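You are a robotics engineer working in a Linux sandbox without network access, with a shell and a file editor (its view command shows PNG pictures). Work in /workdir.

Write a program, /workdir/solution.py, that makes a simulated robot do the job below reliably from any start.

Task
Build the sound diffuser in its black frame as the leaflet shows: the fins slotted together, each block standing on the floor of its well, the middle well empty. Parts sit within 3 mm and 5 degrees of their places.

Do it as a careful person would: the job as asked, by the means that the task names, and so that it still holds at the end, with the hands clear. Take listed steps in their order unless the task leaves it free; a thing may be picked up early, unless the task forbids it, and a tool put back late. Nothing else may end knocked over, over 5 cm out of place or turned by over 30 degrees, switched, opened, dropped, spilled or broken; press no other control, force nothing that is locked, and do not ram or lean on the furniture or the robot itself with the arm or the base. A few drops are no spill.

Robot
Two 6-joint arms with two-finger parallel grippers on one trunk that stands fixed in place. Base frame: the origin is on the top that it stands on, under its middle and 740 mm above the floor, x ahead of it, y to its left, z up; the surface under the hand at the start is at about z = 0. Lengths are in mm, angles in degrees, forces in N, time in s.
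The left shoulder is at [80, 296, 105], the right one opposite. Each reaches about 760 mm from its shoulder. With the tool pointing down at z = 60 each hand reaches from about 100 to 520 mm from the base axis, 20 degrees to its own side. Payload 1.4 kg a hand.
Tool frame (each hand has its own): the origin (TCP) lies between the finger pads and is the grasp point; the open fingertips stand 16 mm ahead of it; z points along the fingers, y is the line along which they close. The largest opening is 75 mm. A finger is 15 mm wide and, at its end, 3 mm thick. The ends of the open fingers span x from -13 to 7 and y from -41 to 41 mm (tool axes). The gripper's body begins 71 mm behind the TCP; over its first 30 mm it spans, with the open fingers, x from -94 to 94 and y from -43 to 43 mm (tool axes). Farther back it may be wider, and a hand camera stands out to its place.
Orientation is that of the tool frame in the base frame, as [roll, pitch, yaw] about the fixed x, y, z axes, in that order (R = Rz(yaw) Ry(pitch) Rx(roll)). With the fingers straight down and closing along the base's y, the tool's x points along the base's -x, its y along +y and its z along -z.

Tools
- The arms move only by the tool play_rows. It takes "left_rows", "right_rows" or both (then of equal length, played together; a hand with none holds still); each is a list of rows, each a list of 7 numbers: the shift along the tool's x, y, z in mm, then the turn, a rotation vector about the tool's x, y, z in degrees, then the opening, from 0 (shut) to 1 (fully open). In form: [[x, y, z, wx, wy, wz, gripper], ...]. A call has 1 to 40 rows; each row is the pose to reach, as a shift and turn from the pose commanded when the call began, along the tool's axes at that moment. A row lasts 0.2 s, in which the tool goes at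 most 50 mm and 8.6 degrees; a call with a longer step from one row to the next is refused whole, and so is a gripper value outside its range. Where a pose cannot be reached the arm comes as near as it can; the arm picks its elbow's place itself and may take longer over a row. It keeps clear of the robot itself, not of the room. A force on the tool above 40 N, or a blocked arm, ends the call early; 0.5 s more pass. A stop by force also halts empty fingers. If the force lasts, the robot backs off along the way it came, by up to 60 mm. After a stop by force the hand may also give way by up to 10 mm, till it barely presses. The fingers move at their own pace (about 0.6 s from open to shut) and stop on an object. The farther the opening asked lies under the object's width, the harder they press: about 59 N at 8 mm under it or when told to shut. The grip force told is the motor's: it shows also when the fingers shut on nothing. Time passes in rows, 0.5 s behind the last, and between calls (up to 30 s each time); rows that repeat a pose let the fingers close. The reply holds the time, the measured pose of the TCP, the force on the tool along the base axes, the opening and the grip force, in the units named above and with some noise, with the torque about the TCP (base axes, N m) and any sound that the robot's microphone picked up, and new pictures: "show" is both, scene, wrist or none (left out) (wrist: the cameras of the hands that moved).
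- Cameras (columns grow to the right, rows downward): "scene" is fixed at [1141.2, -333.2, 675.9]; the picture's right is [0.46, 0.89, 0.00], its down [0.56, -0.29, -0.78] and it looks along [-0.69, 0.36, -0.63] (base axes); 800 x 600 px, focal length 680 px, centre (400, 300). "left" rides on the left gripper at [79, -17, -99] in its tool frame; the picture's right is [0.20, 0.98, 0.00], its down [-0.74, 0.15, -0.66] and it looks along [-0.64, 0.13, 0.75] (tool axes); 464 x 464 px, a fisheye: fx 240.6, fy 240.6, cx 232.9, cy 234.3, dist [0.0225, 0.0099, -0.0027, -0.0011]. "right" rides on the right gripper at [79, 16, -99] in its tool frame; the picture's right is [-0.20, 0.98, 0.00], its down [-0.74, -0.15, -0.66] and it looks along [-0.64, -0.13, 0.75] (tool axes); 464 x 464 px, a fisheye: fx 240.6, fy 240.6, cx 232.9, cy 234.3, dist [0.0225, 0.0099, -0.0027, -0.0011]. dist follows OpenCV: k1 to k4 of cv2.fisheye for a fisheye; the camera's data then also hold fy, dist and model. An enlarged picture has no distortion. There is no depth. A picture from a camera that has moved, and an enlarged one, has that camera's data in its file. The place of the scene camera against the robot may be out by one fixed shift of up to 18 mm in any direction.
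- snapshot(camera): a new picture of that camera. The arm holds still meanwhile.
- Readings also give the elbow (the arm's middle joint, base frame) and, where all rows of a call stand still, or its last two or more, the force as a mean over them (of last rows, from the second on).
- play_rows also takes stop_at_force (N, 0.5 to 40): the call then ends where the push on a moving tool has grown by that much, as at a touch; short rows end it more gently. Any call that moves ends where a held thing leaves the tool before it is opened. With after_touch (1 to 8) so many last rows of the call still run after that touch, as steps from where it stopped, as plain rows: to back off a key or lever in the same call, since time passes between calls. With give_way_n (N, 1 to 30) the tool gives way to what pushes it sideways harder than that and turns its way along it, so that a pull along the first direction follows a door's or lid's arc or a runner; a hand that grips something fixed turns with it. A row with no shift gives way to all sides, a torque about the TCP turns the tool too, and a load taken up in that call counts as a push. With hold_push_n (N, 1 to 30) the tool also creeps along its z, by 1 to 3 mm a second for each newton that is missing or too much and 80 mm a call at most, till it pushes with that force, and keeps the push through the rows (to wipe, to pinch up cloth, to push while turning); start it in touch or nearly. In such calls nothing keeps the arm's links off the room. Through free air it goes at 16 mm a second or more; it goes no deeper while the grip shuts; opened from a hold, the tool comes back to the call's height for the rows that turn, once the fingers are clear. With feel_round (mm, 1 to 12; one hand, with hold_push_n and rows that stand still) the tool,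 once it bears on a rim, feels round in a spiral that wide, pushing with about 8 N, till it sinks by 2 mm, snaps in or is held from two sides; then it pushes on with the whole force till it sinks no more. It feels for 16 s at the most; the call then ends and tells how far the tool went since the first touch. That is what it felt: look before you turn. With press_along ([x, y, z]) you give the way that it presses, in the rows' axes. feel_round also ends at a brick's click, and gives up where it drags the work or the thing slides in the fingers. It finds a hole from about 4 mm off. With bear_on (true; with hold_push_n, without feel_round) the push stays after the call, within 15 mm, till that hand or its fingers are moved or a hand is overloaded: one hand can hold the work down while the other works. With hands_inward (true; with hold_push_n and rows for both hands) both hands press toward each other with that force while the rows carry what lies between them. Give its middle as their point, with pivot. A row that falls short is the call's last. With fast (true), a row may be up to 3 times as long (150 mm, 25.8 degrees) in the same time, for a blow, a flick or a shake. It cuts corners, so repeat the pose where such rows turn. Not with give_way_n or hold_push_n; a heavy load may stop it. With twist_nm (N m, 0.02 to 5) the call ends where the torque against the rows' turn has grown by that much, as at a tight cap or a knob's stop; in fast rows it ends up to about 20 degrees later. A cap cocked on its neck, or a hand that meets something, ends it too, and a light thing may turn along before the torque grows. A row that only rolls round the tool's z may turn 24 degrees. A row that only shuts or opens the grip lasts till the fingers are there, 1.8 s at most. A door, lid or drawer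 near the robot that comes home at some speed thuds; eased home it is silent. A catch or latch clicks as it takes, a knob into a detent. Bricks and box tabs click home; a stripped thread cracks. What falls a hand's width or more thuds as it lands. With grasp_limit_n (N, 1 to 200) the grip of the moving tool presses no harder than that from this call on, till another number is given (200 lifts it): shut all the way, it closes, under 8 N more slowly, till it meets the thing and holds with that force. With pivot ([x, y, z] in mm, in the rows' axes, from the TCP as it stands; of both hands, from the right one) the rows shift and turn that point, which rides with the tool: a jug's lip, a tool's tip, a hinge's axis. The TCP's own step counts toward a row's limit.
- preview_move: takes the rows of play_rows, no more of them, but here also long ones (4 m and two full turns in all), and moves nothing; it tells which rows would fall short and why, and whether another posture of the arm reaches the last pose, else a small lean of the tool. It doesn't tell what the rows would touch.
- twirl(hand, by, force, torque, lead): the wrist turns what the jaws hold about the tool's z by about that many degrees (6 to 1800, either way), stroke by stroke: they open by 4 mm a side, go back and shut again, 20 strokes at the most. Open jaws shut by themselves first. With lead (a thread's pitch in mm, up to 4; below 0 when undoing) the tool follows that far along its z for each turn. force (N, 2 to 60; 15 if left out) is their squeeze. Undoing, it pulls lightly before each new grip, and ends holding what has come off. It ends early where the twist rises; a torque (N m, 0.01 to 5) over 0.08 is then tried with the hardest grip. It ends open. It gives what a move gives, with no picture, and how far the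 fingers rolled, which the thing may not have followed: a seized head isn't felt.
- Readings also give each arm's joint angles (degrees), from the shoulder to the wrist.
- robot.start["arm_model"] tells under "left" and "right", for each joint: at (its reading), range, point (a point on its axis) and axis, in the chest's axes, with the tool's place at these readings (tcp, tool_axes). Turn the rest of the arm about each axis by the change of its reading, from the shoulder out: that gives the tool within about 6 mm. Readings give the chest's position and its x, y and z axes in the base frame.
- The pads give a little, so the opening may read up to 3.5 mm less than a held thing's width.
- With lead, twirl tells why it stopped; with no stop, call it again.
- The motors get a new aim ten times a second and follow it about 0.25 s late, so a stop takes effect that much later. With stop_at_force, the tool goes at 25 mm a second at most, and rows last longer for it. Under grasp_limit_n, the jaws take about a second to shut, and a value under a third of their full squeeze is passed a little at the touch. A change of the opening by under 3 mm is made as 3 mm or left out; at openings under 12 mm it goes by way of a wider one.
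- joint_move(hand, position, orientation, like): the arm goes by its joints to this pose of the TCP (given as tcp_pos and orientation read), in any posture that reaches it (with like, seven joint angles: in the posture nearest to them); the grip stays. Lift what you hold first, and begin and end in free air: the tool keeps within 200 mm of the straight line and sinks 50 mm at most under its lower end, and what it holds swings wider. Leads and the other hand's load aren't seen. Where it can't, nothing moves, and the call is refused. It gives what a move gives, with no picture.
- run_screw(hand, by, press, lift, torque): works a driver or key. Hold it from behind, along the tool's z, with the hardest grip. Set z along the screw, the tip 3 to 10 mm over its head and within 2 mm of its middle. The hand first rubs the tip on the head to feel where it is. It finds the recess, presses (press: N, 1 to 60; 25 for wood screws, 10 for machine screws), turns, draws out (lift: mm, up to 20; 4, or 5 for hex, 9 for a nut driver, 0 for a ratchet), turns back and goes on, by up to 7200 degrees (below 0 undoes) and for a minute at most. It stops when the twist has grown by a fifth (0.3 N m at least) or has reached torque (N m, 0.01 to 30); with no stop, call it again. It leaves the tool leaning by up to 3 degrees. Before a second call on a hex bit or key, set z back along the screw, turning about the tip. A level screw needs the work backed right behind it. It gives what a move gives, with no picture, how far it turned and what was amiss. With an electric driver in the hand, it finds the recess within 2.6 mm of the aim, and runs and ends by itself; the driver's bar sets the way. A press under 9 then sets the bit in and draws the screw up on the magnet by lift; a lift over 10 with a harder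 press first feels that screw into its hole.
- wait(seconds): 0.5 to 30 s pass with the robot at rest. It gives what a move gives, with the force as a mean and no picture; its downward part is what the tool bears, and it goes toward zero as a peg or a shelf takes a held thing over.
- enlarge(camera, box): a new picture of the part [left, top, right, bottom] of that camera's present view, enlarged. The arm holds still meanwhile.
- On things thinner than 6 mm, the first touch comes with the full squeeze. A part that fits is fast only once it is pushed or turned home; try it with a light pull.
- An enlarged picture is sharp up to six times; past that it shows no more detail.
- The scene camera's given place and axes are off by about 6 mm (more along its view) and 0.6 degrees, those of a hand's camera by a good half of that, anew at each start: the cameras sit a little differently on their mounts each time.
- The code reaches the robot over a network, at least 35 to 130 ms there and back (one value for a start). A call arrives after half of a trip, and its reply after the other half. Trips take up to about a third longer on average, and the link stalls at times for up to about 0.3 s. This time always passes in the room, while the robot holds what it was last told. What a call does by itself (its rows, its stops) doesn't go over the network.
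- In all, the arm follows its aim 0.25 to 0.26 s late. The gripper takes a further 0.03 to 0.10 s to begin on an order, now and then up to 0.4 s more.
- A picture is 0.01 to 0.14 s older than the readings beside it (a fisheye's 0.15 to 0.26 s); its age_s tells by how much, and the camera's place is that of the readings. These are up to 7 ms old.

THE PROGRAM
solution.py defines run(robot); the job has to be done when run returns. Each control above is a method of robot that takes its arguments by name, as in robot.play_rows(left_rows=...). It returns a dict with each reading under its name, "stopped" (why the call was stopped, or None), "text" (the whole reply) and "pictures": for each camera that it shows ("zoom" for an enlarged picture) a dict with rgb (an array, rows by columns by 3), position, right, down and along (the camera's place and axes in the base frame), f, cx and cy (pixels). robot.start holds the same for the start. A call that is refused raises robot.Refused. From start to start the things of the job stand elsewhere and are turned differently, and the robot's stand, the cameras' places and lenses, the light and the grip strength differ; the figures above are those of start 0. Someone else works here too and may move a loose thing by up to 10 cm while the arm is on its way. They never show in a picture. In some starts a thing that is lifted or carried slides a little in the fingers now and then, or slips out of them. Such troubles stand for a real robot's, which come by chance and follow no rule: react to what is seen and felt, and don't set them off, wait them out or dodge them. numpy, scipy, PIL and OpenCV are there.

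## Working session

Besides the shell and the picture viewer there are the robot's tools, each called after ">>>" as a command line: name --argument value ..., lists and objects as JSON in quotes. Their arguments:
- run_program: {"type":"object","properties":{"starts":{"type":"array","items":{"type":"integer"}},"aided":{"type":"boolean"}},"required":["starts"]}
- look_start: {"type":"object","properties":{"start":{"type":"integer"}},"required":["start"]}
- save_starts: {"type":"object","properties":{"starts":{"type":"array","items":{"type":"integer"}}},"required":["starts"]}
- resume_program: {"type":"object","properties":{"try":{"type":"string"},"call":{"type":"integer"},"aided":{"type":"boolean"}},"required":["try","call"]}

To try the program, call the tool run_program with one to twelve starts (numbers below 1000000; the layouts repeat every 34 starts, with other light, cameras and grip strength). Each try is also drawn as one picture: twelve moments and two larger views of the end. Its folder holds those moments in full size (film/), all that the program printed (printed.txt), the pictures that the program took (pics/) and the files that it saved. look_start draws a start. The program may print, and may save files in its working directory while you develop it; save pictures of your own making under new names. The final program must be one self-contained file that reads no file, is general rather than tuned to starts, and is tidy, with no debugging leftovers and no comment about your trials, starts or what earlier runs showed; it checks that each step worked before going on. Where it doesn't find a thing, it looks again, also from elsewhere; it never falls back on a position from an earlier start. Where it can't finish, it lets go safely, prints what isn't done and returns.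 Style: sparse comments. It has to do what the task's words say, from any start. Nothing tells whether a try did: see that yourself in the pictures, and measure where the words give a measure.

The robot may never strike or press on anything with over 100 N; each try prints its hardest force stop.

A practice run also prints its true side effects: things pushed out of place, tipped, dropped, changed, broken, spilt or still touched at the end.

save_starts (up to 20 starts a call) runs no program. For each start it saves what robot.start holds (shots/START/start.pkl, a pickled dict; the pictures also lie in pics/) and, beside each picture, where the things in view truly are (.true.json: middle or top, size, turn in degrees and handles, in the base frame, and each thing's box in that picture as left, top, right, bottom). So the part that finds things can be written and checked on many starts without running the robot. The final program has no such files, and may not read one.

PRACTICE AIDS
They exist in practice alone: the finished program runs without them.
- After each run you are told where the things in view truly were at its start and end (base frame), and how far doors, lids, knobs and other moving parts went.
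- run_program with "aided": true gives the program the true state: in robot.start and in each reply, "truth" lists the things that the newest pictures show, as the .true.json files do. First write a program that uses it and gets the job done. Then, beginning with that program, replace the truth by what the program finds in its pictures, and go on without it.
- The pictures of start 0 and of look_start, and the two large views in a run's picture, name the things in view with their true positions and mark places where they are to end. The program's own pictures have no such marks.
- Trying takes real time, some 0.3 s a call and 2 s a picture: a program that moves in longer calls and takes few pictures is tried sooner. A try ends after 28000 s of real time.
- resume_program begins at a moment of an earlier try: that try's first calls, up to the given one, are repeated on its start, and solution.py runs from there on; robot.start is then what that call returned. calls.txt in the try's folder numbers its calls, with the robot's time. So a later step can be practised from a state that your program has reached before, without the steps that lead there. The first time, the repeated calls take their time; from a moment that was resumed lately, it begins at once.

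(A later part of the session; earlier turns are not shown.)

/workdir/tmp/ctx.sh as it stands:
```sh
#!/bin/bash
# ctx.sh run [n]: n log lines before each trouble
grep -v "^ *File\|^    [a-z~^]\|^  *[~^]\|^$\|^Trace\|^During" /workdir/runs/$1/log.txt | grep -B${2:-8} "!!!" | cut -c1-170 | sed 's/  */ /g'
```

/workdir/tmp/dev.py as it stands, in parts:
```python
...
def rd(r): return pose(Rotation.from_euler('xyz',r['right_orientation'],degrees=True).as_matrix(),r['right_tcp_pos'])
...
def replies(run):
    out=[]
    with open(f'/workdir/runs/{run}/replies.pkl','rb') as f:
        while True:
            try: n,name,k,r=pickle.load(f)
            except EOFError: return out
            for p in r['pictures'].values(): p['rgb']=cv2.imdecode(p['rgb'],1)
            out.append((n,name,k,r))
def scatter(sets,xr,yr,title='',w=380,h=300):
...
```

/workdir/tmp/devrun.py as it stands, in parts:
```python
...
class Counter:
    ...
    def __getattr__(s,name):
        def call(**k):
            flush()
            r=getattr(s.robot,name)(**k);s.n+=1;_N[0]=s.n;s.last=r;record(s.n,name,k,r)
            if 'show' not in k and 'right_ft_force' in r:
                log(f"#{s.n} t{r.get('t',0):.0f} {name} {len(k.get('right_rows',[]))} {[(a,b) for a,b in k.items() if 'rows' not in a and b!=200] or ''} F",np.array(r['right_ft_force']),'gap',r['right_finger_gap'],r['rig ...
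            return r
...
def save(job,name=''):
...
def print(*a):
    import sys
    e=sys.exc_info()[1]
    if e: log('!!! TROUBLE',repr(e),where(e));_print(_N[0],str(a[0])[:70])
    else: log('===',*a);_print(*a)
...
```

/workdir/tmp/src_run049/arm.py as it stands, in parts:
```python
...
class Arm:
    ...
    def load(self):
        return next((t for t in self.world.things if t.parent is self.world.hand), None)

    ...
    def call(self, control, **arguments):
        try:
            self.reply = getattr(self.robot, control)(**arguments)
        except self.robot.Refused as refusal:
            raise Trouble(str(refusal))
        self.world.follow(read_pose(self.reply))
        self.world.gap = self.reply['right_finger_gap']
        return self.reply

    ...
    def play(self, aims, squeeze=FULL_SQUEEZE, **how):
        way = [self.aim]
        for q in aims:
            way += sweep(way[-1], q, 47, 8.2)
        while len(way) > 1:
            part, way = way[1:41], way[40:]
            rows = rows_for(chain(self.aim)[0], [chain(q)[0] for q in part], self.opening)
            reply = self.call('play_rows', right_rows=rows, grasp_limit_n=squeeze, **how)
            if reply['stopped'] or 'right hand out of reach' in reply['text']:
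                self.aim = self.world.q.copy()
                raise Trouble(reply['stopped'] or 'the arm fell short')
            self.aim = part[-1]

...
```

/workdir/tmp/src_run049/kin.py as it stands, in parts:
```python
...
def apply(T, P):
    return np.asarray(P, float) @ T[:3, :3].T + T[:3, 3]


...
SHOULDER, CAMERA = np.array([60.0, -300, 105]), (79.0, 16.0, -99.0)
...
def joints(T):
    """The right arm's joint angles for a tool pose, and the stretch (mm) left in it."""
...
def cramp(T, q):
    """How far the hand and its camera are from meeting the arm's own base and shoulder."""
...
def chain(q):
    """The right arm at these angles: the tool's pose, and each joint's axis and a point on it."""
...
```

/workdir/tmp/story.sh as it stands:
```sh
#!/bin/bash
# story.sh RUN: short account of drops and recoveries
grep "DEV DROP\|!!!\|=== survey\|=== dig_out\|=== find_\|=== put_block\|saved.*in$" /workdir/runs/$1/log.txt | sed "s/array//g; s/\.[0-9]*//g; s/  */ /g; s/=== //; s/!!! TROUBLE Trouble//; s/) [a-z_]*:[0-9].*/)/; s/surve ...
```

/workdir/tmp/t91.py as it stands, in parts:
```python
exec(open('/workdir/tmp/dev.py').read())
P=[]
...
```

>>> run_program --starts '[189,190,191,192,193,194,195,196,197,198,199,200]'

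```text
start 189: the program ran to its end; ended at 409 s after 206 calls; force stops 0; side effects: none; picture: runs/051_start189/film.png
truly, at the start (base frame, mm): diffuser frame middle [504.0, -17.0, 18.0], turned 11.0 degrees; long fin middle [760.0, 37.0, 22.0], turned 0.0 degrees; long fin middle [760.0, 75.0, 22.0], turned 0.0 degrees; short fin middle [760.0, -115.0, 22.0], turned 0.0 degrees; short fin middle [760.0, -77.0, 22.0], turned 0.0 degrees; short fin middle [760.0, -39.0, 22.0], turned 0.0 degrees; short fin middle [760.0, -1.0, 22.0], turned 0.0 degrees; maple diffuser block middle [340.0, -141.0, 25.0], turned -12.0 degrees; maple diffuser block middle [254.0, -92.0, 25.0], turned 12.0 degrees; maple diffuser block middle [154.0, -85.0, 25.0], turned 37.0 degrees; maple diffuser block middle [338.0, -63.0, 25.0], turned 12.0 degrees; bamboo diffuser block middle [267.0, -164.0, 34.0], turned -10.0 degrees; bamboo diffuser block middle [272.0, -22.0, 34.0], turned -10.0 degrees; bamboo diffuser block middle [84.0, -72.0, 34.0], turned -23.0 degrees; padauk diffuser block middle [337.0, 14.0, 43.0], turned 3.0 degrees; padauk diffuser block middle [259.0, 38.0, 43.0], turned 7.0 degrees
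truly, at the end (base frame, mm): diffuser frame middle [484.0, -216.0, 18.0], turned -10.0 degrees; long fin middle [719.0, 33.0, 32.0], turned 1.0 degrees; long fin middle [487.0, -196.0, 35.0], turned -10.0 degrees; short fin middle [760.0, -115.0, 22.0], turned 0.0 degrees; short fin middle [760.0, -77.0, 22.0], turned 0.0 degrees; short fin middle [760.0, -39.0, 22.0], turned 0.0 degrees; short fin middle [760.0, -1.0, 22.0], turned 0.0 degrees; maple diffuser block middle [340.0, -141.0, 25.0], turned -12.0 degrees; maple diffuser block middle [254.0, -92.0, 25.0], turned 12.0 degrees; maple diffuser block middle [154.0, -85.0, 25.0], turned 37.0 degrees; maple diffuser block middle [338.0, -63.0, 25.0], turned 12.0 degrees; bamboo diffuser block middle [267.0, -164.0, 34.0], turned -10.0 degrees; bamboo diffuser block middle [272.0, -22.0, 34.0], turned -10.0 degrees; bamboo diffuser block middle [84.0, -72.0, 34.0], turned -23.0 degrees; padauk diffuser block middle [337.0, 14.0, 43.0], turned 3.0 degrees; padauk diffuser block middle [259.0, 38.0, 43.0], turned 7.0 degrees
23 Setback: stopped in row 16 (right hand): the held thing left the tool;
78 Setback: no long part is to be seen
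96 Setback: no long part is to be seen
114 Setback: no long part is to be seen
132 Setback: no long part is to be seen
150 Setback: no long part is to be seen
168 Setback: no long part is to be seen
186 Setback: no long part is to be seen
204 Setback: no long part is to be seen
Not done. Parts still to be placed: 1 long, 4 short, 4 maple, 3 bamboo, 3 padauk, 4 walnut

start 190: the program ran to its end; ended at 891 s after 427 calls; force stops 0; side effects: none; picture: runs/051_start190/film.png
truly, at the start (base frame, mm): diffuser frame middle [502.0, -65.0, 18.0], turned -7.0 degrees; long fin middle [760.0, 37.0, 22.0], turned 0.0 degrees; long fin middle [760.0, 75.0, 22.0], turned 0.0 degrees; short fin middle [760.0, -115.0, 22.0], turned 0.0 degrees; short fin middle [760.0, -77.0, 22.0], turned 0.0 degrees; short fin middle [760.0, -39.0, 22.0], turned 0.0 degrees; short fin middle [760.0, -1.0, 22.0], turned 0.0 degrees; maple diffuser block middle [417.0, -214.0, 25.0], turned -2.0 degrees; maple diffuser block middle [276.0, -229.0, 25.0], turned -27.0 degrees; maple diffuser block middle [186.0, -147.0, 25.0], turned -15.0 degrees; maple diffuser block middle [325.0, -21.0, 25.0], turned 19.0 degrees; bamboo diffuser block middle [259.0, -51.0, 34.0], turned -4.0 degrees; bamboo diffuser block middle [188.0, -53.0, 34.0], turned 7.0 degrees; bamboo diffuser block middle [114.0, -121.0, 34.0], turned 26.0 degrees; padauk diffuser block middle [362.0, 61.0, 43.0], turned 8.0 degrees; padauk diffuser block middle [256.0, 51.0, 43.0], turned -19.0 degrees
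truly, at the end (base frame, mm): diffuser frame middle [514.0, -75.0, 18.0], turned -11.0 degrees; long fin middle [517.0, -56.0, 35.0], turned -11.0 degrees; long fin middle [510.0, -96.0, 35.0], turned -11.0 degrees; short fin middle [574.0, -87.0, 35.0], turned 79.0 degrees; short fin middle [533.0, -80.0, 35.0], turned 79.0 degrees; short fin middle [494.0, -72.0, 35.0], turned 79.0 degrees; short fin middle [453.0, -64.0, 35.0], turned 79.0 degrees; maple diffuser block middle [481.0, -27.0, 43.0], turned -11.0 degrees; maple diffuser block middle [546.0, -124.0, 43.0], turned -11.0 degrees; maple diffuser block middle [594.0, -91.0, 43.0], turned -11.0 degrees; maple diffuser block middle [466.0, -108.0, 43.0], turned -11.0 degrees; bamboo diffuser block middle [433.0, -61.0, 52.0], turned -101.0 degrees; bamboo diffuser block middle [506.0, -116.0, 52.0], turned -101.0 degrees; bamboo diffuser block middle [562.0, -43.0, 52.0], turned -101.0 degrees; padauk diffuser block middle [441.0, -20.0, 61.0], turned -101.0 degrees; padauk diffuser block middle [553.0, -83.0, 61.0], turned -101.0 degrees
197 Setback: stopped in row 14 (right hand): the held thing left the tool;
379 Setback: stopped in row 1 (right hand): the held thing left the tool; 
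The diffuser is built.

start 191: the program ran to its end; ended at 831 s after 406 calls; force stops 0; side effects: none; picture: runs/051_start191/film.png
truly, at the start (base frame, mm): diffuser frame middle [513.0, -79.0, 18.0], turned 7.0 degrees; long fin middle [760.0, 37.0, 22.0], turned 0.0 degrees; long fin middle [760.0, 75.0, 22.0], turned 0.0 degrees; short fin middle [760.0, -115.0, 22.0], turned 0.0 degrees; short fin middle [760.0, -77.0, 22.0], turned 0.0 degrees; short fin middle [760.0, -39.0, 22.0], turned 0.0 degrees; short fin middle [760.0, -1.0, 22.0], turned 0.0 degrees; maple diffuser block middle [459.0, -231.0, 25.0], turned -16.0 degrees; maple diffuser block middle [324.0, -180.0, 25.0], turned -10.0 degrees; maple diffuser block middle [310.0, -108.0, 25.0], turned 2.0 degrees; maple diffuser block middle [344.0, -52.0, 25.0], turned -1.0 degrees; bamboo diffuser block middle [263.0, -41.0, 34.0], turned 13.0 degrees; bamboo diffuser block middle [202.0, -56.0, 34.0], turned -6.0 degrees; bamboo diffuser block middle [115.0, -62.0, 34.0], turned -2.0 degrees; padauk diffuser block middle [328.0, 31.0, 43.0], turned -12.0 degrees; padauk diffuser block middle [308.0, 95.0, 43.0], turned -11.0 degrees
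truly, at the end (base frame, mm): diffuser frame middle [503.0, -79.0, 18.0], turned -5.0 degrees; long fin middle [505.0, -59.0, 35.0], turned -5.0 degrees; long fin middle [501.0, -99.0, 35.0], turned -5.0 degrees; short fin middle [564.0, -84.0, 35.0], turned 85.0 degrees; short fin middle [523.0, -81.0, 35.0], turned 85.0 degrees; short fin middle [483.0, -77.0, 35.0], turned 85.0 degrees; short fin middle [442.0, -74.0, 35.0], turned 85.0 degrees; maple diffuser block middle [585.0, -86.0, 43.0], turned -5.0 degrees; maple diffuser block middle [540.0, -124.0, 43.0], turned -5.0 degrees; maple diffuser block middle [466.0, -35.0, 43.0], turned -4.0 degrees; maple diffuser block middle [459.0, -116.0, 43.0], turned -5.0 degrees; bamboo diffuser block middle [422.0, -72.0, 52.0], turned -5.0 degrees; bamboo diffuser block middle [500.0, -120.0, 52.0], turned -95.0 degrees; bamboo diffuser block middle [547.0, -42.0, 52.0], turned -95.0 degrees; padauk diffuser block middle [544.0, -83.0, 61.0], turned -95.0 degrees; padauk diffuser block middle [425.0, -31.0, 61.0], turned -95.0 degrees
The diffuser is built.

start 192: the program ran to its end; ended at 852 s after 412 calls; force stops 0; side effects: none; picture: runs/051_start192/film.png
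truly, at the start (base frame, mm): diffuser frame middle [503.0, -37.0, 18.0], turned 11.0 degrees; long fin middle [760.0, 37.0, 22.0], turned 0.0 degrees; long fin middle [760.0, 75.0, 22.0], turned 0.0 degrees; short fin middle [760.0, -115.0, 22.0], turned 0.0 degrees; short fin middle [760.0, -77.0, 22.0], turned 0.0 degrees; short fin middle [760.0, -39.0, 22.0], turned 0.0 degrees; short fin middle [760.0, -1.0, 22.0], turned 0.0 degrees; maple diffuser block middle [339.0, -171.0, 25.0], turned 7.0 degrees; maple diffuser block middle [250.0, -160.0, 25.0], turned -2.0 degrees; maple diffuser block middle [173.0, -121.0, 25.0], turned -30.0 degrees; maple diffuser block middle [315.0, -108.0, 25.0], turned 17.0 degrees; bamboo diffuser block middle [265.0, -50.0, 34.0], turned 9.0 degrees; bamboo diffuser block middle [184.0, -53.0, 34.0], turned -22.0 degrees; bamboo diffuser block middle [96.0, -23.0, 34.0], turned 23.0 degrees; padauk diffuser block middle [324.0, 48.0, 43.0], turned -3.0 degrees; padauk diffuser block middle [256.0, 27.0, 43.0], turned 9.0 degrees
truly, at the end (base frame, mm): diffuser frame middle [506.0, -52.0, 18.0], turned -4.0 degrees; long fin middle [507.0, -32.0, 35.0], turned -4.0 degrees; long fin middle [504.0, -73.0, 35.0], turned -4.0 degrees; short fin middle [567.0, -57.0, 35.0], turned 85.0 degrees; short fin middle [526.0, -54.0, 35.0], turned 86.0 degrees; short fin middle [485.0, -51.0, 35.0], turned 86.0 degrees; short fin middle [444.0, -48.0, 35.0], turned 86.0 degrees; maple diffuser block middle [468.0, -9.0, 43.0], turned -4.0 degrees; maple diffuser block middle [543.0, -97.0, 43.0], turned -4.0 degrees; maple diffuser block middle [587.0, -59.0, 43.0], turned 175.0 degrees; maple diffuser block middle [462.0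, -91.0, 43.0], turned -4.0 degrees; bamboo diffuser block middle [424.0, -47.0, 52.0], turned -4.0 degrees; bamboo diffuser block middle [549.0, -15.0, 52.0], turned -95.0 degrees; bamboo diffuser block middle [502.0, -94.0, 52.0], turned -4.0 degrees; padauk diffuser block middle [427.0, -6.0, 61.0], turned -94.0 degrees; padauk diffuser block middle [591.0, -19.0, 61.0], turned -94.0 degrees
213 Setback: a maple part is not where it was
The diffuser is built.

start 193: the program ran to its end; ended at 924 s after 445 calls; force stops 0; side effects: none; picture: runs/051_start193/film.png
truly, at the start (base frame, mm): diffuser frame middle [497.0, -11.0, 18.0], turned 1.0 degrees; long fin middle [760.0, 37.0, 22.0], turned 0.0 degrees; long fin middle [760.0, 75.0, 22.0], turned 0.0 degrees; short fin middle [760.0, -115.0, 22.0], turned 0.0 degrees; short fin middle [760.0, -77.0, 22.0], turned 0.0 degrees; short fin middle [760.0, -39.0, 22.0], turned 0.0 degrees; short fin middle [760.0, -1.0, 22.0], turned 0.0 degrees; maple diffuser block middle [334.0, -209.0, 25.0], turned 8.0 degrees; maple diffuser block middle [393.0, -204.0, 25.0], turned 26.0 degrees; maple diffuser block middle [250.0, -159.0, 25.0], turned 15.0 degrees; maple diffuser block middle [335.0, -113.0, 25.0], turned 0.0 degrees; bamboo diffuser block middle [395.0, -126.0, 34.0], turned 22.0 degrees; bamboo diffuser block middle [209.0, -37.0, 34.0], turned -20.0 degrees; bamboo diffuser block middle [91.0, -40.0, 34.0], turned 22.0 degrees; padauk diffuser block middle [283.0, -48.0, 43.0], turned 106.0 degrees; padauk diffuser block middle [241.0, 61.0, 43.0], turned 2.0 degrees
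truly, at the end (base frame, mm): diffuser frame middle [511.0, -22.0, 18.0], turned -6.0 degrees; long fin middle [513.0, -2.0, 35.0], turned -6.0 degrees; long fin middle [509.0, -42.0, 35.0], turned -6.0 degrees; short fin middle [572.0, -29.0, 35.0], turned 84.0 degrees; short fin middle [531.0, -24.0, 35.0], turned 84.0 degrees; short fin middle [491.0, -20.0, 35.0], turned 84.0 degrees; short fin middle [450.0, -15.0, 35.0], turned 84.0 degrees; maple diffuser block middle [547.0, -67.0, 43.0], turned -6.0 degrees; maple diffuser block middle [593.0, -31.0, 43.0], turned -7.0 degrees; maple diffuser block middle [474.0, 23.0, 43.0], turned -96.0 degrees; maple diffuser block middle [465.0, -58.0, 43.0], turned -6.0 degrees; bamboo diffuser block middle [430.0, -13.0, 52.0], turned -6.0 degrees; bamboo diffuser block middle [506.0, -63.0, 52.0], turned -96.0 degrees; bamboo diffuser block middle [556.0, 15.0, 52.0], turned 83.0 degrees; padauk diffuser block middle [597.0, 10.0, 61.0], turned 83.0 degrees; padauk diffuser block middle [434.0, 27.0, 61.0], turned -6.0 degrees
215 Setback: a maple part is not where it was
277 Setback: stopped in row 6 (right hand): the held thing left the tool; 
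The diffuser is built.

start 194: the program ran to its end; ended at 871 s after 406 calls; force stops 0; side effects: none; picture: runs/051_start194/film.png
truly, at the start (base frame, mm): diffuser frame middle [501.0, -98.0, 18.0], turned 7.0 degrees; long fin middle [760.0, 37.0, 22.0], turned 0.0 degrees; long fin middle [760.0, 75.0, 22.0], turned 0.0 degrees; short fin middle [760.0, -115.0, 22.0], turned 0.0 degrees; short fin middle [760.0, -77.0, 22.0], turned 0.0 degrees; short fin middle [760.0, -39.0, 22.0], turned 0.0 degrees; short fin middle [760.0, -1.0, 22.0], turned 0.0 degrees; maple diffuser block middle [339.0, -171.0, 25.0], turned -22.0 degrees; maple diffuser block middle [265.0, -233.0, 25.0], turned -28.0 degrees; maple diffuser block middle [274.0, -121.0, 25.0], turned 38.0 degrees; maple diffuser block middle [336.0, -51.0, 25.0], turned 2.0 degrees; bamboo diffuser block middle [270.0, -44.0, 34.0], turned 16.0 degrees; bamboo diffuser block middle [195.0, -51.0, 34.0], turned -6.0 degrees; bamboo diffuser block middle [109.0, -35.0, 34.0], turned -11.0 degrees; padauk diffuser block middle [417.0, 73.0, 43.0], turned -22.0 degrees; padauk diffuser block middle [273.0, 24.0, 43.0], turned 0.0 degrees
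truly, at the end (base frame, mm): diffuser frame middle [498.0, -106.0, 18.0], turned -4.0 degrees; long fin middle [499.0, -86.0, 35.0], turned -4.0 degrees; long fin middle [496.0, -127.0, 35.0], turned -4.0 degrees; short fin middle [518.0, -108.0, 35.0], turned 86.0 degrees; short fin middle [437.0, -102.0, 35.0], turned 86.0 degrees; maple diffuser block middle [460.0, -62.0, 43.0], turned -94.0 degrees; maple diffuser block middle [580.0, -113.0, 43.0], turned -94.0 degrees; maple diffuser block middle [536.0, -150.0, 43.0], turned -4.0 degrees; maple diffuser block middle [454.0, -144.0, 43.0], turned -4.0 degrees; bamboo diffuser block middle [416.0, -100.0, 52.0], turned -4.0 degrees; bamboo diffuser block middle [495.0, -147.0, 52.0], turned -94.0 degrees; bamboo diffuser block middle [542.0, -68.0, 52.0], turned -95.0 degrees; padauk diffuser block middle [419.0, -60.0, 61.0], turned -94.0 degrees; padauk diffuser block middle [539.0, -110.0, 61.0], turned -94.0 degrees; padauk diffuser block middle [583.0, -72.0, 61.0], turned -94.0 degrees; walnut diffuser block middle [457.0, -103.0, 70.0], turned -94.0 degrees
The diffuser is built.

start 195: the program ran to its end; ended at 819 s after 397 calls; force stops 0; side effects: none; picture: runs/051_start195/film.png
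truly, at the start (base frame, mm): diffuser frame middle [510.0, -97.0, 18.0], turned 21.0 degrees; long fin middle [760.0, 37.0, 22.0], turned 0.0 degrees; long fin middle [760.0, 75.0, 22.0], turned 0.0 degrees; short fin middle [760.0, -115.0, 22.0], turned 0.0 degrees; short fin middle [760.0, -77.0, 22.0], turned 0.0 degrees; short fin middle [760.0, -39.0, 22.0], turned 0.0 degrees; short fin middle [760.0, -1.0, 22.0], turned 0.0 degrees; maple diffuser block middle [313.0, -183.0, 25.0], turned 26.0 degrees; maple diffuser block middle [290.0, -109.0, 25.0], turned -7.0 degrees; maple diffuser block middle [207.0, -196.0, 25.0], turned 16.0 degrees; maple diffuser block middle [343.0, -54.0, 25.0], turned 9.0 degrees; bamboo diffuser block middle [272.0, -41.0, 34.0], turned -24.0 degrees; bamboo diffuser block middle [169.0, 42.0, 34.0], turned -12.0 degrees; bamboo diffuser block middle [189.0, -45.0, 34.0], turned 21.0 degrees; padauk diffuser block middle [336.0, 22.0, 43.0], turned 4.0 degrees; padauk diffuser block middle [254.0, 92.0, 43.0], turned 20.0 degrees
truly, at the end (base frame, mm): diffuser frame middle [500.0, -110.0, 18.0], turned -3.0 degrees; long fin middle [501.0, -90.0, 35.0], turned -3.0 degrees; long fin middle [499.0, -131.0, 35.0], turned -3.0 degrees; short fin middle [561.0, -114.0, 35.0], turned 86.0 degrees; short fin middle [520.0, -112.0, 35.0], turned 86.0 degrees; short fin middle [480.0, -109.0, 35.0], turned 87.0 degrees; short fin middle [439.0, -107.0, 35.0], turned 87.0 degrees; maple diffuser block middle [538.0, -154.0, 43.0], turned -4.0 degrees; maple diffuser block middle [461.0, -67.0, 43.0], turned -93.0 degrees; maple diffuser block middle [582.0, -115.0, 43.0], turned -93.0 degrees; maple diffuser block middle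 [457.0, -149.0, 43.0], turned -3.0 degrees; bamboo diffuser block middle [497.0, -151.0, 52.0], turned -93.0 degrees; bamboo diffuser block middle [418.0, -106.0, 52.0], turned -93.0 degrees; bamboo diffuser block middle [543.0, -72.0, 52.0], turned -3.0 degrees; padauk diffuser block middle [541.0, -113.0, 61.0], turned -93.0 degrees; padauk diffuser block middle [421.0, -65.0, 61.0], turned -93.0 degrees
The diffuser is built.

start 196: the program ran to its end; ended at 952 s after 466 calls; force stops 0; side effects: none; picture: runs/051_start196/film.png
truly, at the start (base frame, mm): diffuser frame middle [511.0, -12.0, 18.0], turned -3.0 degrees; long fin middle [760.0, 37.0, 22.0], turned 0.0 degrees; long fin middle [760.0, 75.0, 22.0], turned 0.0 degrees; short fin middle [760.0, -115.0, 22.0], turned 0.0 degrees; short fin middle [760.0, -77.0, 22.0], turned 0.0 degrees; short fin middle [760.0, -39.0, 22.0], turned 0.0 degrees; short fin middle [760.0, -1.0, 22.0], turned 0.0 degrees; maple diffuser block middle [337.0, -122.0, 25.0], turned -34.0 degrees; maple diffuser block middle [250.0, -194.0, 25.0], turned 9.0 degrees; maple diffuser block middle [184.0, -157.0, 25.0], turned 25.0 degrees; maple diffuser block middle [429.0, -136.0, 25.0], turned -23.0 degrees; bamboo diffuser block middle [259.0, -40.0, 34.0], turned 13.0 degrees; bamboo diffuser block middle [179.0, -47.0, 34.0], turned 4.0 degrees; bamboo diffuser block middle [83.0, -136.0, 34.0], turned 13.0 degrees; padauk diffuser block middle [337.0, 47.0, 43.0], turned 17.0 degrees; padauk diffuser block middle [257.0, 28.0, 43.0], turned -13.0 degrees
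truly, at the end (base frame, mm): diffuser frame middle [481.0, -213.0, 18.0], turned -11.0 degrees; long fin middle [485.0, -193.0, 35.0], turned -11.0 degrees; long fin middle [477.0, -233.0, 35.0], turned -11.0 degrees; short fin middle [541.0, -225.0, 35.0], turned 79.0 degrees; short fin middle [501.0, -217.0, 35.0], turned 79.0 degrees; short fin middle [461.0, -209.0, 35.0], turned 79.0 degrees; short fin middle [421.0, -201.0, 35.0], turned 79.0 degrees; maple diffuser block middle [449.0, -165.0, 43.0], turned -101.0 degrees; maple diffuser block middle [513.0, -261.0, 43.0], turned -11.0 degrees; maple diffuser block middle [561.0, -229.0, 43.0], turned -101.0 degrees; maple diffuser block middle [434.0, -245.0, 43.0], turned -101.0 degrees; bamboo diffuser block middle [473.0, -253.0, 52.0], turned -11.0 degrees; bamboo diffuser block middle [529.0, -181.0, 52.0], turned -101.0 degrees; bamboo diffuser block middle [401.0, -197.0, 52.0], turned 169.0 degrees; padauk diffuser block middle [337.0, 47.0, 43.0], turned 17.0 degrees; padauk diffuser block middle [569.0, -189.0, 61.0], turned -102.0 degrees
240 Setback: stopped in row 14 (right hand): the held thing left the tool;
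308 Setback: a bamboo part has swung round in the fingers
344 Setback: stopped in row 26 (right hand): the held thing left the tool;
373 Setback: the arm fell short
386 Setback: the arm fell short
399 Setback: the arm fell short
412 Setback: the arm fell short
425 Setback: the arm fell short
438 Setback: the arm fell short
451 Setback: the arm fell short
464 Setback: the arm fell short
Not done. Parts still to be placed: 2 padauk, 4 walnut

start 197: the program ran to its end; ended at 888 s after 419 calls; force stops 0; side effects: none; picture: runs/051_start197/film.png
truly, at the start (base frame, mm): diffuser frame middle [503.0, -92.0, 18.0], turned -6.0 degrees; long fin middle [760.0, 37.0, 22.0], turned 0.0 degrees; long fin middle [760.0, 75.0, 22.0], turned 0.0 degrees; short fin middle [760.0, -115.0, 22.0], turned 0.0 degrees; short fin middle [760.0, -77.0, 22.0], turned 0.0 degrees; short fin middle [760.0, -39.0, 22.0], turned 0.0 degrees; short fin middle [760.0, -1.0, 22.0], turned 0.0 degrees; maple diffuser block middle [328.0, -103.0, 25.0], turned -2.0 degrees; maple diffuser block middle [333.0, -204.0, 25.0], turned 21.0 degrees; maple diffuser block middle [248.0, -110.0, 25.0], turned 2.0 degrees; maple diffuser block middle [323.0, -33.0, 25.0], turned 13.0 degrees; bamboo diffuser block middle [245.0, -167.0, 34.0], turned 7.0 degrees; bamboo diffuser block middle [258.0, -23.0, 34.0], turned -38.0 degrees; bamboo diffuser block middle [111.0, -111.0, 34.0], turned -27.0 degrees; padauk diffuser block middle [338.0, 26.0, 43.0], turned -4.0 degrees; padauk diffuser block middle [259.0, 52.0, 43.0], turned -34.0 degrees
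truly, at the end (base frame, mm): diffuser frame middle [510.0, -104.0, 18.0], turned -10.0 degrees; long fin middle [513.0, -84.0, 35.0], turned -10.0 degrees; long fin middle [506.0, -124.0, 35.0], turned -10.0 degrees; short fin middle [570.0, -115.0, 35.0], turned 80.0 degrees; short fin middle [530.0, -108.0, 35.0], turned 80.0 degrees; short fin middle [489.0, -100.0, 35.0], turned 80.0 degrees; short fin middle [449.0, -93.0, 35.0], turned 80.0 degrees; maple diffuser block middle [476.0, -56.0, 43.0], turned -10.0 degrees; maple diffuser block middle [542.0, -152.0, 43.0], turned -10.0 degrees; maple diffuser block middle [591.0, -119.0, 43.0], turned -100.0 degrees; maple diffuser block middle [462.0, -137.0, 43.0], turned -100.0 degrees; bamboo diffuser block middle [502.0, -144.0, 52.0], turned -10.0 degrees; bamboo diffuser block middle [429.0, -90.0, 52.0], turned -100.0 degrees; bamboo diffuser block middle [557.0, -71.0, 52.0], turned -100.0 degrees; padauk diffuser block middle [436.0, -49.0, 61.0], turned -100.0 degrees; padauk diffuser block middle [550.0, -111.0, 61.0], turned -101.0 degrees
37 Setback: the frame is not where it was
The diffuser is built.

start 198: the program ran to its end; ended at 898 s after 439 calls; force stops 0; side effects: none; picture: runs/051_start198/film.png
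truly, at the start (base frame, mm): diffuser frame middle [499.0, -29.0, 18.0], turned 8.0 degrees; long fin middle [760.0, 37.0, 22.0], turned 0.0 degrees; long fin middle [760.0, 75.0, 22.0], turned 0.0 degrees; short fin middle [760.0, -115.0, 22.0], turned 0.0 degrees; short fin middle [760.0, -77.0, 22.0], turned 0.0 degrees; short fin middle [760.0, -39.0, 22.0], turned 0.0 degrees; short fin middle [760.0, -1.0, 22.0], turned 0.0 degrees; maple diffuser block middle [412.0, -238.0, 25.0], turned -22.0 degrees; maple diffuser block middle [284.0, -195.0, 25.0], turned 30.0 degrees; maple diffuser block middle [233.0, -127.0, 25.0], turned -6.0 degrees; maple diffuser block middle [331.0, -41.0, 25.0], turned 10.0 degrees; bamboo diffuser block middle [275.0, -37.0, 34.0], turned 5.0 degrees; bamboo diffuser block middle [221.0, -45.0, 34.0], turned 1.0 degrees; bamboo diffuser block middle [135.0, -102.0, 34.0], turned -17.0 degrees; padauk diffuser block middle [322.0, 38.0, 43.0], turned -7.0 degrees; padauk diffuser block middle [263.0, 49.0, 43.0], turned 5.0 degrees
truly, at the end (base frame, mm): diffuser frame middle [507.0, -45.0, 18.0], turned -5.0 degrees; long fin middle [509.0, -25.0, 35.0], turned -5.0 degrees; long fin middle [505.0, -65.0, 35.0], turned -5.0 degrees; short fin middle [568.0, -51.0, 35.0], turned 84.0 degrees; short fin middle [528.0, -47.0, 35.0], turned 84.0 degrees; short fin middle [487.0, -43.0, 35.0], turned 85.0 degrees; short fin middle [446.0, -39.0, 35.0], turned 85.0 degrees; maple diffuser block middle [463.0, -82.0, 43.0], turned -5.0 degrees; maple diffuser block middle [589.0, -53.0, 43.0], turned -5.0 degrees; maple diffuser block middle [544.0, -90.0, 43.0], turned -95.0 degrees; maple diffuser block middle [470.0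, 0.0, 43.0], turned -5.0 degrees; bamboo diffuser block middle [426.0, -37.0, 52.0], turned -95.0 degrees; bamboo diffuser block middle [503.0, -86.0, 52.0], turned -5.0 degrees; bamboo diffuser block middle [552.0, -8.0, 52.0], turned -96.0 degrees; padauk diffuser block middle [430.0, 3.0, 61.0], turned -95.0 degrees; padauk diffuser block middle [548.0, -49.0, 61.0], turned -5.0 degrees
11 Setback: a maple part is not where it was
The diffuser is built.

start 199: the program ran to its end; ended at 900 s after 423 calls; force stops 0; side effects: none; picture: runs/051_start199/film.png
truly, at the start (base frame, mm): diffuser frame middle [495.0, -22.0, 18.0], turned -16.0 degrees; long fin middle [760.0, 37.0, 22.0], turned 0.0 degrees; long fin middle [760.0, 75.0, 22.0], turned 0.0 degrees; short fin middle [760.0, -115.0, 22.0], turned 0.0 degrees; short fin middle [760.0, -77.0, 22.0], turned 0.0 degrees; short fin middle [760.0, -39.0, 22.0], turned 0.0 degrees; short fin middle [760.0, -1.0, 22.0], turned 0.0 degrees; maple diffuser block middle [456.0, -211.0, 25.0], turned -11.0 degrees; maple diffuser block middle [351.0, -190.0, 25.0], turned -19.0 degrees; maple diffuser block middle [172.0, -40.0, 25.0], turned -1.0 degrees; maple diffuser block middle [299.0, -108.0, 25.0], turned 23.0 degrees; bamboo diffuser block middle [258.0, -46.0, 34.0], turned 1.0 degrees; bamboo diffuser block middle [281.0, -174.0, 34.0], turned -17.0 degrees; bamboo diffuser block middle [76.0, -64.0, 34.0], turned 1.0 degrees; padauk diffuser block middle [325.0, 14.0, 43.0], turned 10.0 degrees; padauk diffuser block middle [269.0, 18.0, 43.0], turned 5.0 degrees
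truly, at the end (base frame, mm): diffuser frame middle [535.0, -40.0, 18.0], turned -21.0 degrees; long fin middle [542.0, -21.0, 35.0], turned -21.0 degrees; long fin middle [527.0, -60.0, 35.0], turned -21.0 degrees; short fin middle [592.0, -63.0, 35.0], turned 69.0 degrees; short fin middle [553.0, -48.0, 35.0], turned 69.0 degrees; short fin middle [515.0, -33.0, 35.0], turned 69.0 degrees; short fin middle [477.0, -19.0, 35.0], turned 69.0 degrees; maple diffuser block middle [481.0, -64.0, 43.0], turned -21.0 degrees; maple diffuser block middle [611.0, -70.0, 43.0], turned -111.0 degrees; maple diffuser block middle [558.0, -93.0, 43.0], turned -111.0 degrees; maple diffuser block middle [510.0, 13.0, 43.0], turned -21.0 degrees; bamboo diffuser block middle [458.0, -11.0, 52.0], turned -111.0 degrees; bamboo diffuser block middle [520.0, -79.0, 52.0], turned -111.0 degrees; bamboo diffuser block middle [587.0, -17.0, 52.0], turned -111.0 degrees; padauk diffuser block middle [472.0, 27.0, 61.0], turned -21.0 degrees; padauk diffuser block middle [572.0, -55.0, 61.0], turned -21.0 degrees
412 Setback: the frame is not where it was
The diffuser is built.

start 200: the program ran to its end; ended at 836 s after 399 calls; force stops 0; side effects: none; picture: runs/051_start200/film.png
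truly, at the start (base frame, mm): diffuser frame middle [508.0, -58.0, 18.0], turned -5.0 degrees; long fin middle [760.0, 37.0, 22.0], turned 0.0 degrees; long fin middle [760.0, 75.0, 22.0], turned 0.0 degrees; short fin middle [760.0, -115.0, 22.0], turned 0.0 degrees; short fin middle [760.0, -77.0, 22.0], turned 0.0 degrees; short fin middle [760.0, -39.0, 22.0], turned 0.0 degrees; short fin middle [760.0, -1.0, 22.0], turned 0.0 degrees; maple diffuser block middle [340.0, -194.0, 25.0], turned 19.0 degrees; maple diffuser block middle [294.0, -122.0, 25.0], turned -8.0 degrees; maple diffuser block middle [172.0, -86.0, 25.0], turned -27.0 degrees; maple diffuser block middle [333.0, -46.0, 25.0], turned 24.0 degrees; bamboo diffuser block middle [266.0, -35.0, 34.0], turned -3.0 degrees; bamboo diffuser block middle [182.0, -9.0, 34.0], turned -8.0 degrees; bamboo diffuser block middle [100.0, -72.0, 34.0], turned -7.0 degrees; padauk diffuser block middle [320.0, 96.0, 43.0], turned 35.0 degrees; padauk diffuser block middle [255.0, 48.0, 43.0], turned -25.0 degrees
truly, at the end (base frame, mm): diffuser frame middle [511.0, -72.0, 18.0], turned -9.0 degrees; long fin middle [514.0, -52.0, 35.0], turned -9.0 degrees; long fin middle [508.0, -93.0, 35.0], turned -9.0 degrees; short fin middle [572.0, -82.0, 35.0], turned 81.0 degrees; short fin middle [531.0, -76.0, 35.0], turned 81.0 degrees; short fin middle [491.0, -70.0, 35.0], turned 81.0 degrees; short fin middle [450.0, -63.0, 35.0], turned 81.0 degrees; maple diffuser block middle [545.0, -119.0, 43.0], turned -9.0 degrees; maple diffuser block middle [477.0, -26.0, 43.0], turned -98.0 degrees; maple diffuser block middle [592.0, -85.0, 43.0], turned -99.0 degrees; maple diffuser block middle [464.0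, -107.0, 43.0], turned -9.0 degrees; bamboo diffuser block middle [430.0, -60.0, 52.0], turned -99.0 degrees; bamboo diffuser block middle [505.0, -113.0, 52.0], turned -99.0 degrees; bamboo diffuser block middle [558.0, -38.0, 52.0], turned -99.0 degrees; padauk diffuser block middle [436.0, -20.0, 61.0], turned -9.0 degrees; padauk diffuser block middle [551.0, -79.0, 61.0], turned -99.0 degrees
The diffuser is built.
```

```bash
cd /workdir; sed -n '/=== draw_fin/,/#79/p' runs/051_start189/log.txt | grep -v "fit \(maple\|bamboo\|padauk\|walnut\)" | cut -c1-200 | sed 's/  */ /g' | sed -n '1,26p;/find_seated/,$p' | head -70
```

```text
=== draw_fin ('long', array([764.81, 36.59, 5. ]))
#18 t41 play_rows 14 F [-9.6 -7.4 -1.6] gap 22.8 0.0 
#19 look at [634.56 30.48 60.49]
 fit rack q0.45 n326 [ 2.14 -3.45 0.63] [-0.2 -0.29 -0.56]
 fit long q0.35 n31 [-0.34 -0.01 0.03] [ 0.02 -0.01 -0.05]
#20 t44 play_rows 7 F [-10.7 -7.4 -1.4] gap 22.8 0.1 
 line to [650.8 33.01 41.71] miss [-2.58 2.67 0.73] [-0.17 -0.06 0.21]
#21 t46 play_rows 7 F [-5.5 -3.6 1. ] gap 22.8 0.1 
 line to [661.8 33.01 36.71] miss [0.38 0.04 0.92] [ 0.08 -0.03 -0.15]
 crept miss [0.38 0.04 0.92] [ 0.08 -0.03 -0.15] stretch 6.9
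#22 t47 play_rows 1 F [-5.1 -1.4 -0.7] gap 3.4 58.0 
#23 t51 play_rows 17 F [ 0.5 -0.1 0.9] gap 0.0 44.2 stopped in row 16 (right hand): the held thing left the tool; the commanded pose is now the measured one
!!! TROUBLE Trouble('stopped in row 16 (right hand): the held thing left the tool; the commanded pose is now the measured one') draw_fin:1546 line:1742 line:959 run:942 play:927
=== saved 23 trouble
#25 t52 play_rows 1 F [0.8 0.2 0.5] gap 0.0 44.4 
#26 t53 play_rows 1 F [-1.1 -1.5 -0.2] gap 24.0 0.1 
#27 t55 play_rows 10 F [-0.5 -2. -1.5] gap 24.0 0.0 
 line to [582.92 4.43 200. ] miss [-0.54 0.78 -6.72] [-0.58 0.63 0.15]
#28 t56 joint_move 0 [('hand', 'right'), ('position', [581.4, 3.8, 190.3]), ('orientation', [-178.1, 56.20000000000002, -177.1])] F [-1.9 -1.7 -0.3] gap 24.0 0.1 
#29 t61 play_rows 20 F [3.6 0.8 3.9] gap 24.0 0.0 
#30 look at [ 330.52 -191.25 271.59]
 fit hand q0.32 n86 [-0.13 0.07 0.6 ] [-0.16 0.24 0.28]
 fit frame q0.68 n135 [-0.1 0.07 0.39] [-0.06 -0.08 -0.21]
 fit frame? q0.68 n135 [-0.12 0.06 0.43] [-0.09 -0.09 -0.26]
 fit rack q0.35 n186 [-7.94 -0.79 5.94] [ 0.06 -0.21 -0.05]
 seek maple True 83 74 64 64 49 56 50 47 from [260. -91.5 0. ] to [260.07 -92.58 0. ] [ 0. 0. 11.63]
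=== find_seated long
#35 t76 play_rows 12 F [ 3.1 2.1 -0.4] gap 75.0 0.0 
#36 look at [ 458.99 -237.36 245.33]
 fit hand q0.29 n101 [ 0.03 -0.04 -0.02] [ 0.07 -0.07 -0.06]
 fit frame q0.61 n269 [ 1.53 -1.78 1.52] [-0.27 -0.1 0.09]
 fit frame? q0.61 n268 [ 1.6 -1.78 1.51] [-0.2 -0.06 0.09]
#37 t80 play_rows 15 F [2.1 1. 1.7] gap 75.0 0.1 
#38 look at [ 456.3 -233.4 247.74]
 fit hand q0.37 n101 [ 0.09 0.04 -0.03] [ 0.03 0.02 -0.04]
 fit frame q0.61 n276 [-0.73 3.24 0.03] [0.33 0.07 0.23]
 fit frame? q0.61 n279 [-0.78 3.25 0.05] [0.21 0.05 0.2 ]
 seek long False 2 2 from [ 0. 20.5 18. ] to [ 0. 20.5 18. ] [0. 0. 0.]
=== find_fin long
#39 t84 play_rows 11 F [1.5 0.2 1.7] gap 75.0 0.2 
#40 look at [663.49 -58.93 139.06]
 fit hand q0.47 n101 [-0.01 -0.02 0.01] [ 0.06 0.01 -0. ]
 fit rack q0.42 n506 [-0.1 0.17 -0.28] [-0.06 -0.05 -0.08]
 seek long False 9 10 10 10 15 18 17 15 11 15 17 15 from [-90. 57. 5.] to [-90. 57. 5.] [0. 0. 0.]
#41 t89 play_rows 14 F [0.5 0.6 0. ] gap 75.0 0.1 
#42 look at [ 502.52 -356.79 168.5 ]
 fit hand q0.37 n101 [ 0.04 -0.01 -0.02] [-0.01 -0.03 -0.02]
 seek long False 14 from [ 491.25 -346.75 0. ] to [ 491.25 -346.75 0. ] [ 0. 0. -8.07]
=== fill_grooves long [ 0. 20.5 18. ]
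=== draw_fin ('long', array([766.79, 72.89, 5. ]))
#43 t94 play_rows 19 F [-10.8 -7.9 -1.5] gap 24.3 0.1 
#44 look at [636.86 66.43 62.07]
 fit rack q0.40 n316 [ 0.85 -0.81 -0.11] [ 0.06 -0.18 -0.07]
 fit long q0.50 n34 [-0.21 0.05 0. ] [0. 0. 0.07]
#45 t97 play_rows 6 F [-6.6 -4.4 -0.9] gap 24.3 0.0 
 line to [647.86 69.23 43.35] miss [-3.19 1.47 0.41] [0.04 0.44 0.24]
#46 t99 play_rows 8 F [-6.8 -3.7 0.4] gap 24.3 0.0 
 line to [658.86 69.23 38.35] miss [-2.3 -0.99 1.59] [0.04 0.35 0.04]
 crept miss [-2.3 -0.99 1.59] [0.04 0.35 0.04] stretch 5.0
#47 t100 play_rows 1 F [-2.8 -0.2 1. ] gap 4.1 58.0 
#48 t105 play_rows 20 F [ 6.1 4.9 -0.3] gap 2.7 57.9 
 line to [591.42 72.77 97.38] miss [ 1.4 -3.57 -8.61] [-0.63 0.65 -0.09]
#49 t109 play_rows 19 F [3.6 1.4 1.9] gap 2.7 58.5 
#50 look at [ 384.77 -332.26 70.62]
 fit frame q0.62 n231 [1.63 0.07 1.67] [-0.07 -0.06 0.07]
 fit frame? q0.62 n231 [1.67 0.09 1.66] [-0.06 -0.06 0.08]
=== stand_fin ('long', array([ 492.05, -346.9 , 34.18])) [ 490.81 -347.15 0. ]
#51 t112 play_rows 8 [('grasp_limit_n', 12)] F [ 0.4 -0.2 2.7] gap 3.2 14.0 
 line to [ 382.43 -331.94 35.11] miss [ 1.88 -1.21 1.94] [-0.04 -0.33 -0.54]
#52 t113 play_rows 1 F [-0.4 0.7 2.9] gap 13.2 0.0 
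```

```bash
cd /workdir && tmp/story.sh 051_start196 600; tmp/ctx.sh 051_start196 10 | sed -n '/#36[0-9]/,/#37[5-9]/p' | head -16; python - <<'E'
exec(open('/workdir/tmp/dev.py').read())
for n,name,k,r in replies('051_start196'):
    if n in(373,386,399,412,425,438,451,464):
        T=rd(r);print(n,T[:3,3],'cam',apply(T,CAMERA),joints(T)[0],[l for l in r['text'].split('\n') if 'reach' in l][0][60:260])
E
```

```text
S [] L [] put [ 615 -297 0 ] ok51 (stopped in row 14 (right hand): the held thing left the tool; the commanded pose is now the measured one) S [] L [(bamboo, ([ 135, -136, 18 ]))] ok266 dig put [280 -96 18 ] (a bamboo part has swung round in the fingers) S [] L [(bamboo, ([487, -40, 264]))] put [ 356 -339 18 ] ok338 (stopped in row 26 (right hand): the held thing left the tool; the commanded pose is now the measured one) S [] L [(padauk, ([ 213, -125, 18 ]))] ok370 (the arm fell short) S [] L [(padauk, ([ 213, -125, 18 ]))] (the arm fell short) S [] L [(padauk, ([ 213, -125, 18 ]))] (the arm f
373 [ 217.7 -119.2   46.2] cam [ 114.28 -190.57   68.74] [ 52.51 -33.63 153.07  19.99  97.22   7.66] ow 4 (row 4: the arm would meet the robot's body; short by 7.0 mm and 0.0 degrees)
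386 [ 219.1 -120.9   46.3] cam [ 115.13 -191.37   69.14] [ 52.32 -33.49 152.88  20.29  97.67   7.55] ow 4 (row 4: the arm would meet the robot's body; short by 7.0 mm and 0.0 degrees)
399 [ 217.7 -119.    45.9] cam [ 114.51 -190.62   68.7 ] [ 52.34 -33.5  153.05  19.94  96.9    7.54] ow 4 (row 4: the arm would meet the robot's body; short by 6.0 mm and 0.0 degrees)
412 [ 217.5 -119.3   46.6] cam [ 114.32 -190.74   70.01] [ 52.43 -33.36 152.67  20.5   97.05   7.57] ow 4 (row 4: the arm would meet the robot's body; short by 6.0 mm and 0.0 degrees)
425 [ 219.  -120.4   46.1] cam [ 114.96 -190.8    68.88] [ 52.05 -33.54 153.01  20.06  97.2    7.78] ow 4 (row 4: the arm would meet the robot's body; short by 6.0 mm and 0.0 degrees)
438 [ 219.3 -120.    46.3] cam [ 115.36 -190.84   68.12] [ 52.29 -33.75 153.25  19.66  97.48   7.54] ow 4 (row 4: the arm would meet the robot's body; short by 6.0 mm and 0.0 degrees)
451 [ 218.9 -120.7   46.5] cam [ 114.63 -190.79   69.14] [ 52.47 -33.57 152.91  20.28  97.87   7.89] ow 4 (row 4: the arm would meet the robot's body; short by 7.0 mm and 0.0 degrees)
464 [ 219.2 -120.5   45.8] cam [ 115.08 -190.86   68.29] [ 52.2  -33.56 153.13  19.89  97.48   7.73] ow 4 (row 4: the arm would meet the robot's body; short by 7.0 mm and 0.0 degrees)
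```

```bash
cd /workdir && cat > tmp/t91.py <<'E'
exec(open('/workdir/tmp/dev.py').read())
P=[]
for run in sorted(glob.glob('/workdir/runs/0[2-5]*_*')):
    try: f=open(run+'/replies.pkl','rb')
    except Exception: continue
    while True:
        try: n,name,k,r=pickle.load(f)
        except Exception: break
        if 'right_tcp_pos' in r:
            T=rd(r);q=joints(T)[0]
            if q[2]>135: P.append((*q,'body' in r.get('text','') and name!='start',int(os.path.basename(run)[:3]),int(run.split('start')[-1]),n))
P=np.array(P);np.save('/workdir/tmp/cams.npy',P)
bad=P[:,6]>0
last=None
for p in P[bad]:
    if last is None or np.abs(p[:6]-last[:6]).max()>2:
        T,ax,pts=chain(p[:6]);print(p,'tcp',T[:3,3],'cam',apply(T,CAMERA),'cramp',round(cramp(T,p[:6]),1))
    last=p
ims=[scatter([(P[~bad,i],P[~bad,2]),(P[bad,i],P[bad,2])],xr,(135,172),t) for i,xr,t in ((0,(-40,110),'q1'),(1,(-70,20),'q2'),(3,(-60,90),'q4'))]
cv2.imwrite('/workdir/tmp/a.jpg',np.hstack(ims))
E
python tmp/t91.py
```

```text
[-13.18 -31.38 136.3   52.88  90.27  -0.82   1.    23.     3.    15.  ] tcp [ 239.6 -343.5   86.2] cam [ 135.28 -303.32  147.86] cramp 2.9
[ -9.99 -29.41 138.26  48.84  90.39  -1.01   1.    23.     3.    17.  ] tcp [ 248.9 -335.2   73.6] cam [ 142.35 -300.92  135.01] cramp 2.5
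[ 47.67 -35.54 153.31  26.43  97.64   9.77   1.    48.   103.   623.  ] tcp [ 216.6 -149.9   38.9] cam [ 107.34 -207.39   71.38] cramp 2.0
[ 52.51 -33.63 153.07  19.99  97.22   7.66   1.    51.   196.   373.  ] tcp [ 217.7 -119.2   46.2] cam [ 114.28 -190.57   68.74] cramp 20.2
```

View /workdir/tmp/a.jpg

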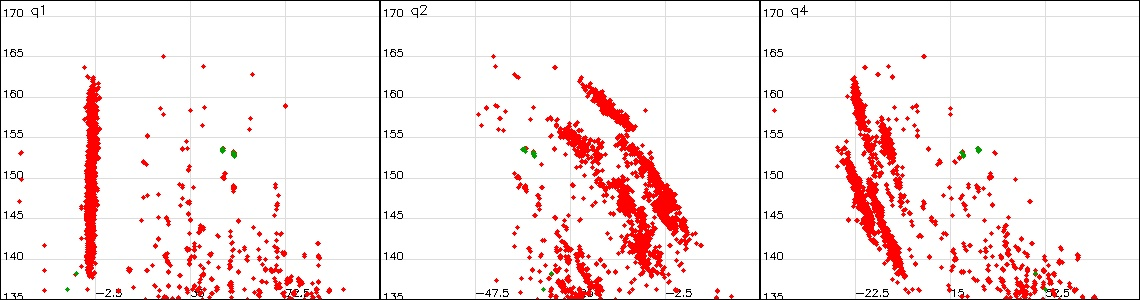

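```bash
cd /workdir && ls runs/051_start189/pics | head -8; python - <<'E'
exec(open('/workdir/tmp/dev.py').read())
R=replies('051_start189');ims=[]
for n,name,k,r in R:
    if n in(22,23): T=rd(r);print(n,T[:3,3],r['right_finger_gap'],r['right_gripper_force']);print(np.array(k['right_rows'])[:,:6].round(1).tolist() if n==23 else '')
    if n==24: im=r['pictures']['scene']['rgb'][:,:,::-1];ims.append(cv2.resize(im[280:600,330:700],(740,640),interpolation=cv2.INTER_CUBIC))
ims.append(cv2.resize(cv2.imread('/workdir/runs/051_start189/v040.jpg'),(640,640)))
cv2.imwrite('/workdir/tmp/a.jpg',np.hstack(ims))
E
```

```text
000_left.json
000_left.png
000_right.json
000_right.png
000_scene.json
000_scene.png
006_right.json
006_right.png
22 [661.9  30.1  36.3] 3.4 58.0

23 [620.   33.   82.2] 0.0 44.2
[[-12.2, 7.4, -10.6, -0.8, -1.6, 0.3], [-12.7, 6.1, -14.7, 1.1, -2.0, 0.8], [-7.5, 4.9, -19.8, 2.4, -1.0, 0.0], [-6.8, 5.7, -24.2, 3.4, -1.0, -0.2], [-6.2, 6.4, -28.6, 4.4, -1.1, -0.5], [-5.5, 7.1, -33.0, 5.4, -1.1, -0.8], [-4.8, 7.9, -37.4, 6.3, -1.2, -1.1], [-7.7, 7.2, -41.2, 6.4, -1.1, -1.1], [-9.9, 8.7, -45.8, 6.3, -1.1, -1.1], [-12.7, 8.1, -49.5, 6.4, -1.1, -1.1], [-15.0, 9.5, -54.1, 6.3, -1.1, -1.1], [-17.8, 8.9, -57.9, 6.4, -1.1, -1.1], [-20.0, 10.3, -62.5, 6.3, -1.1, -1.1], [-22.8, 9.7, -66.2, 6.4, -1.1, -1.1], [-25.9, 11.4, -71.0, 6.3, -1.2, -1.0], [-27.5, 11.8, -75.0, 6.3, -1.1, -1.2], [-30.3, 12.1, -79.2, 6.3, -1.1, -1.1]]
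```

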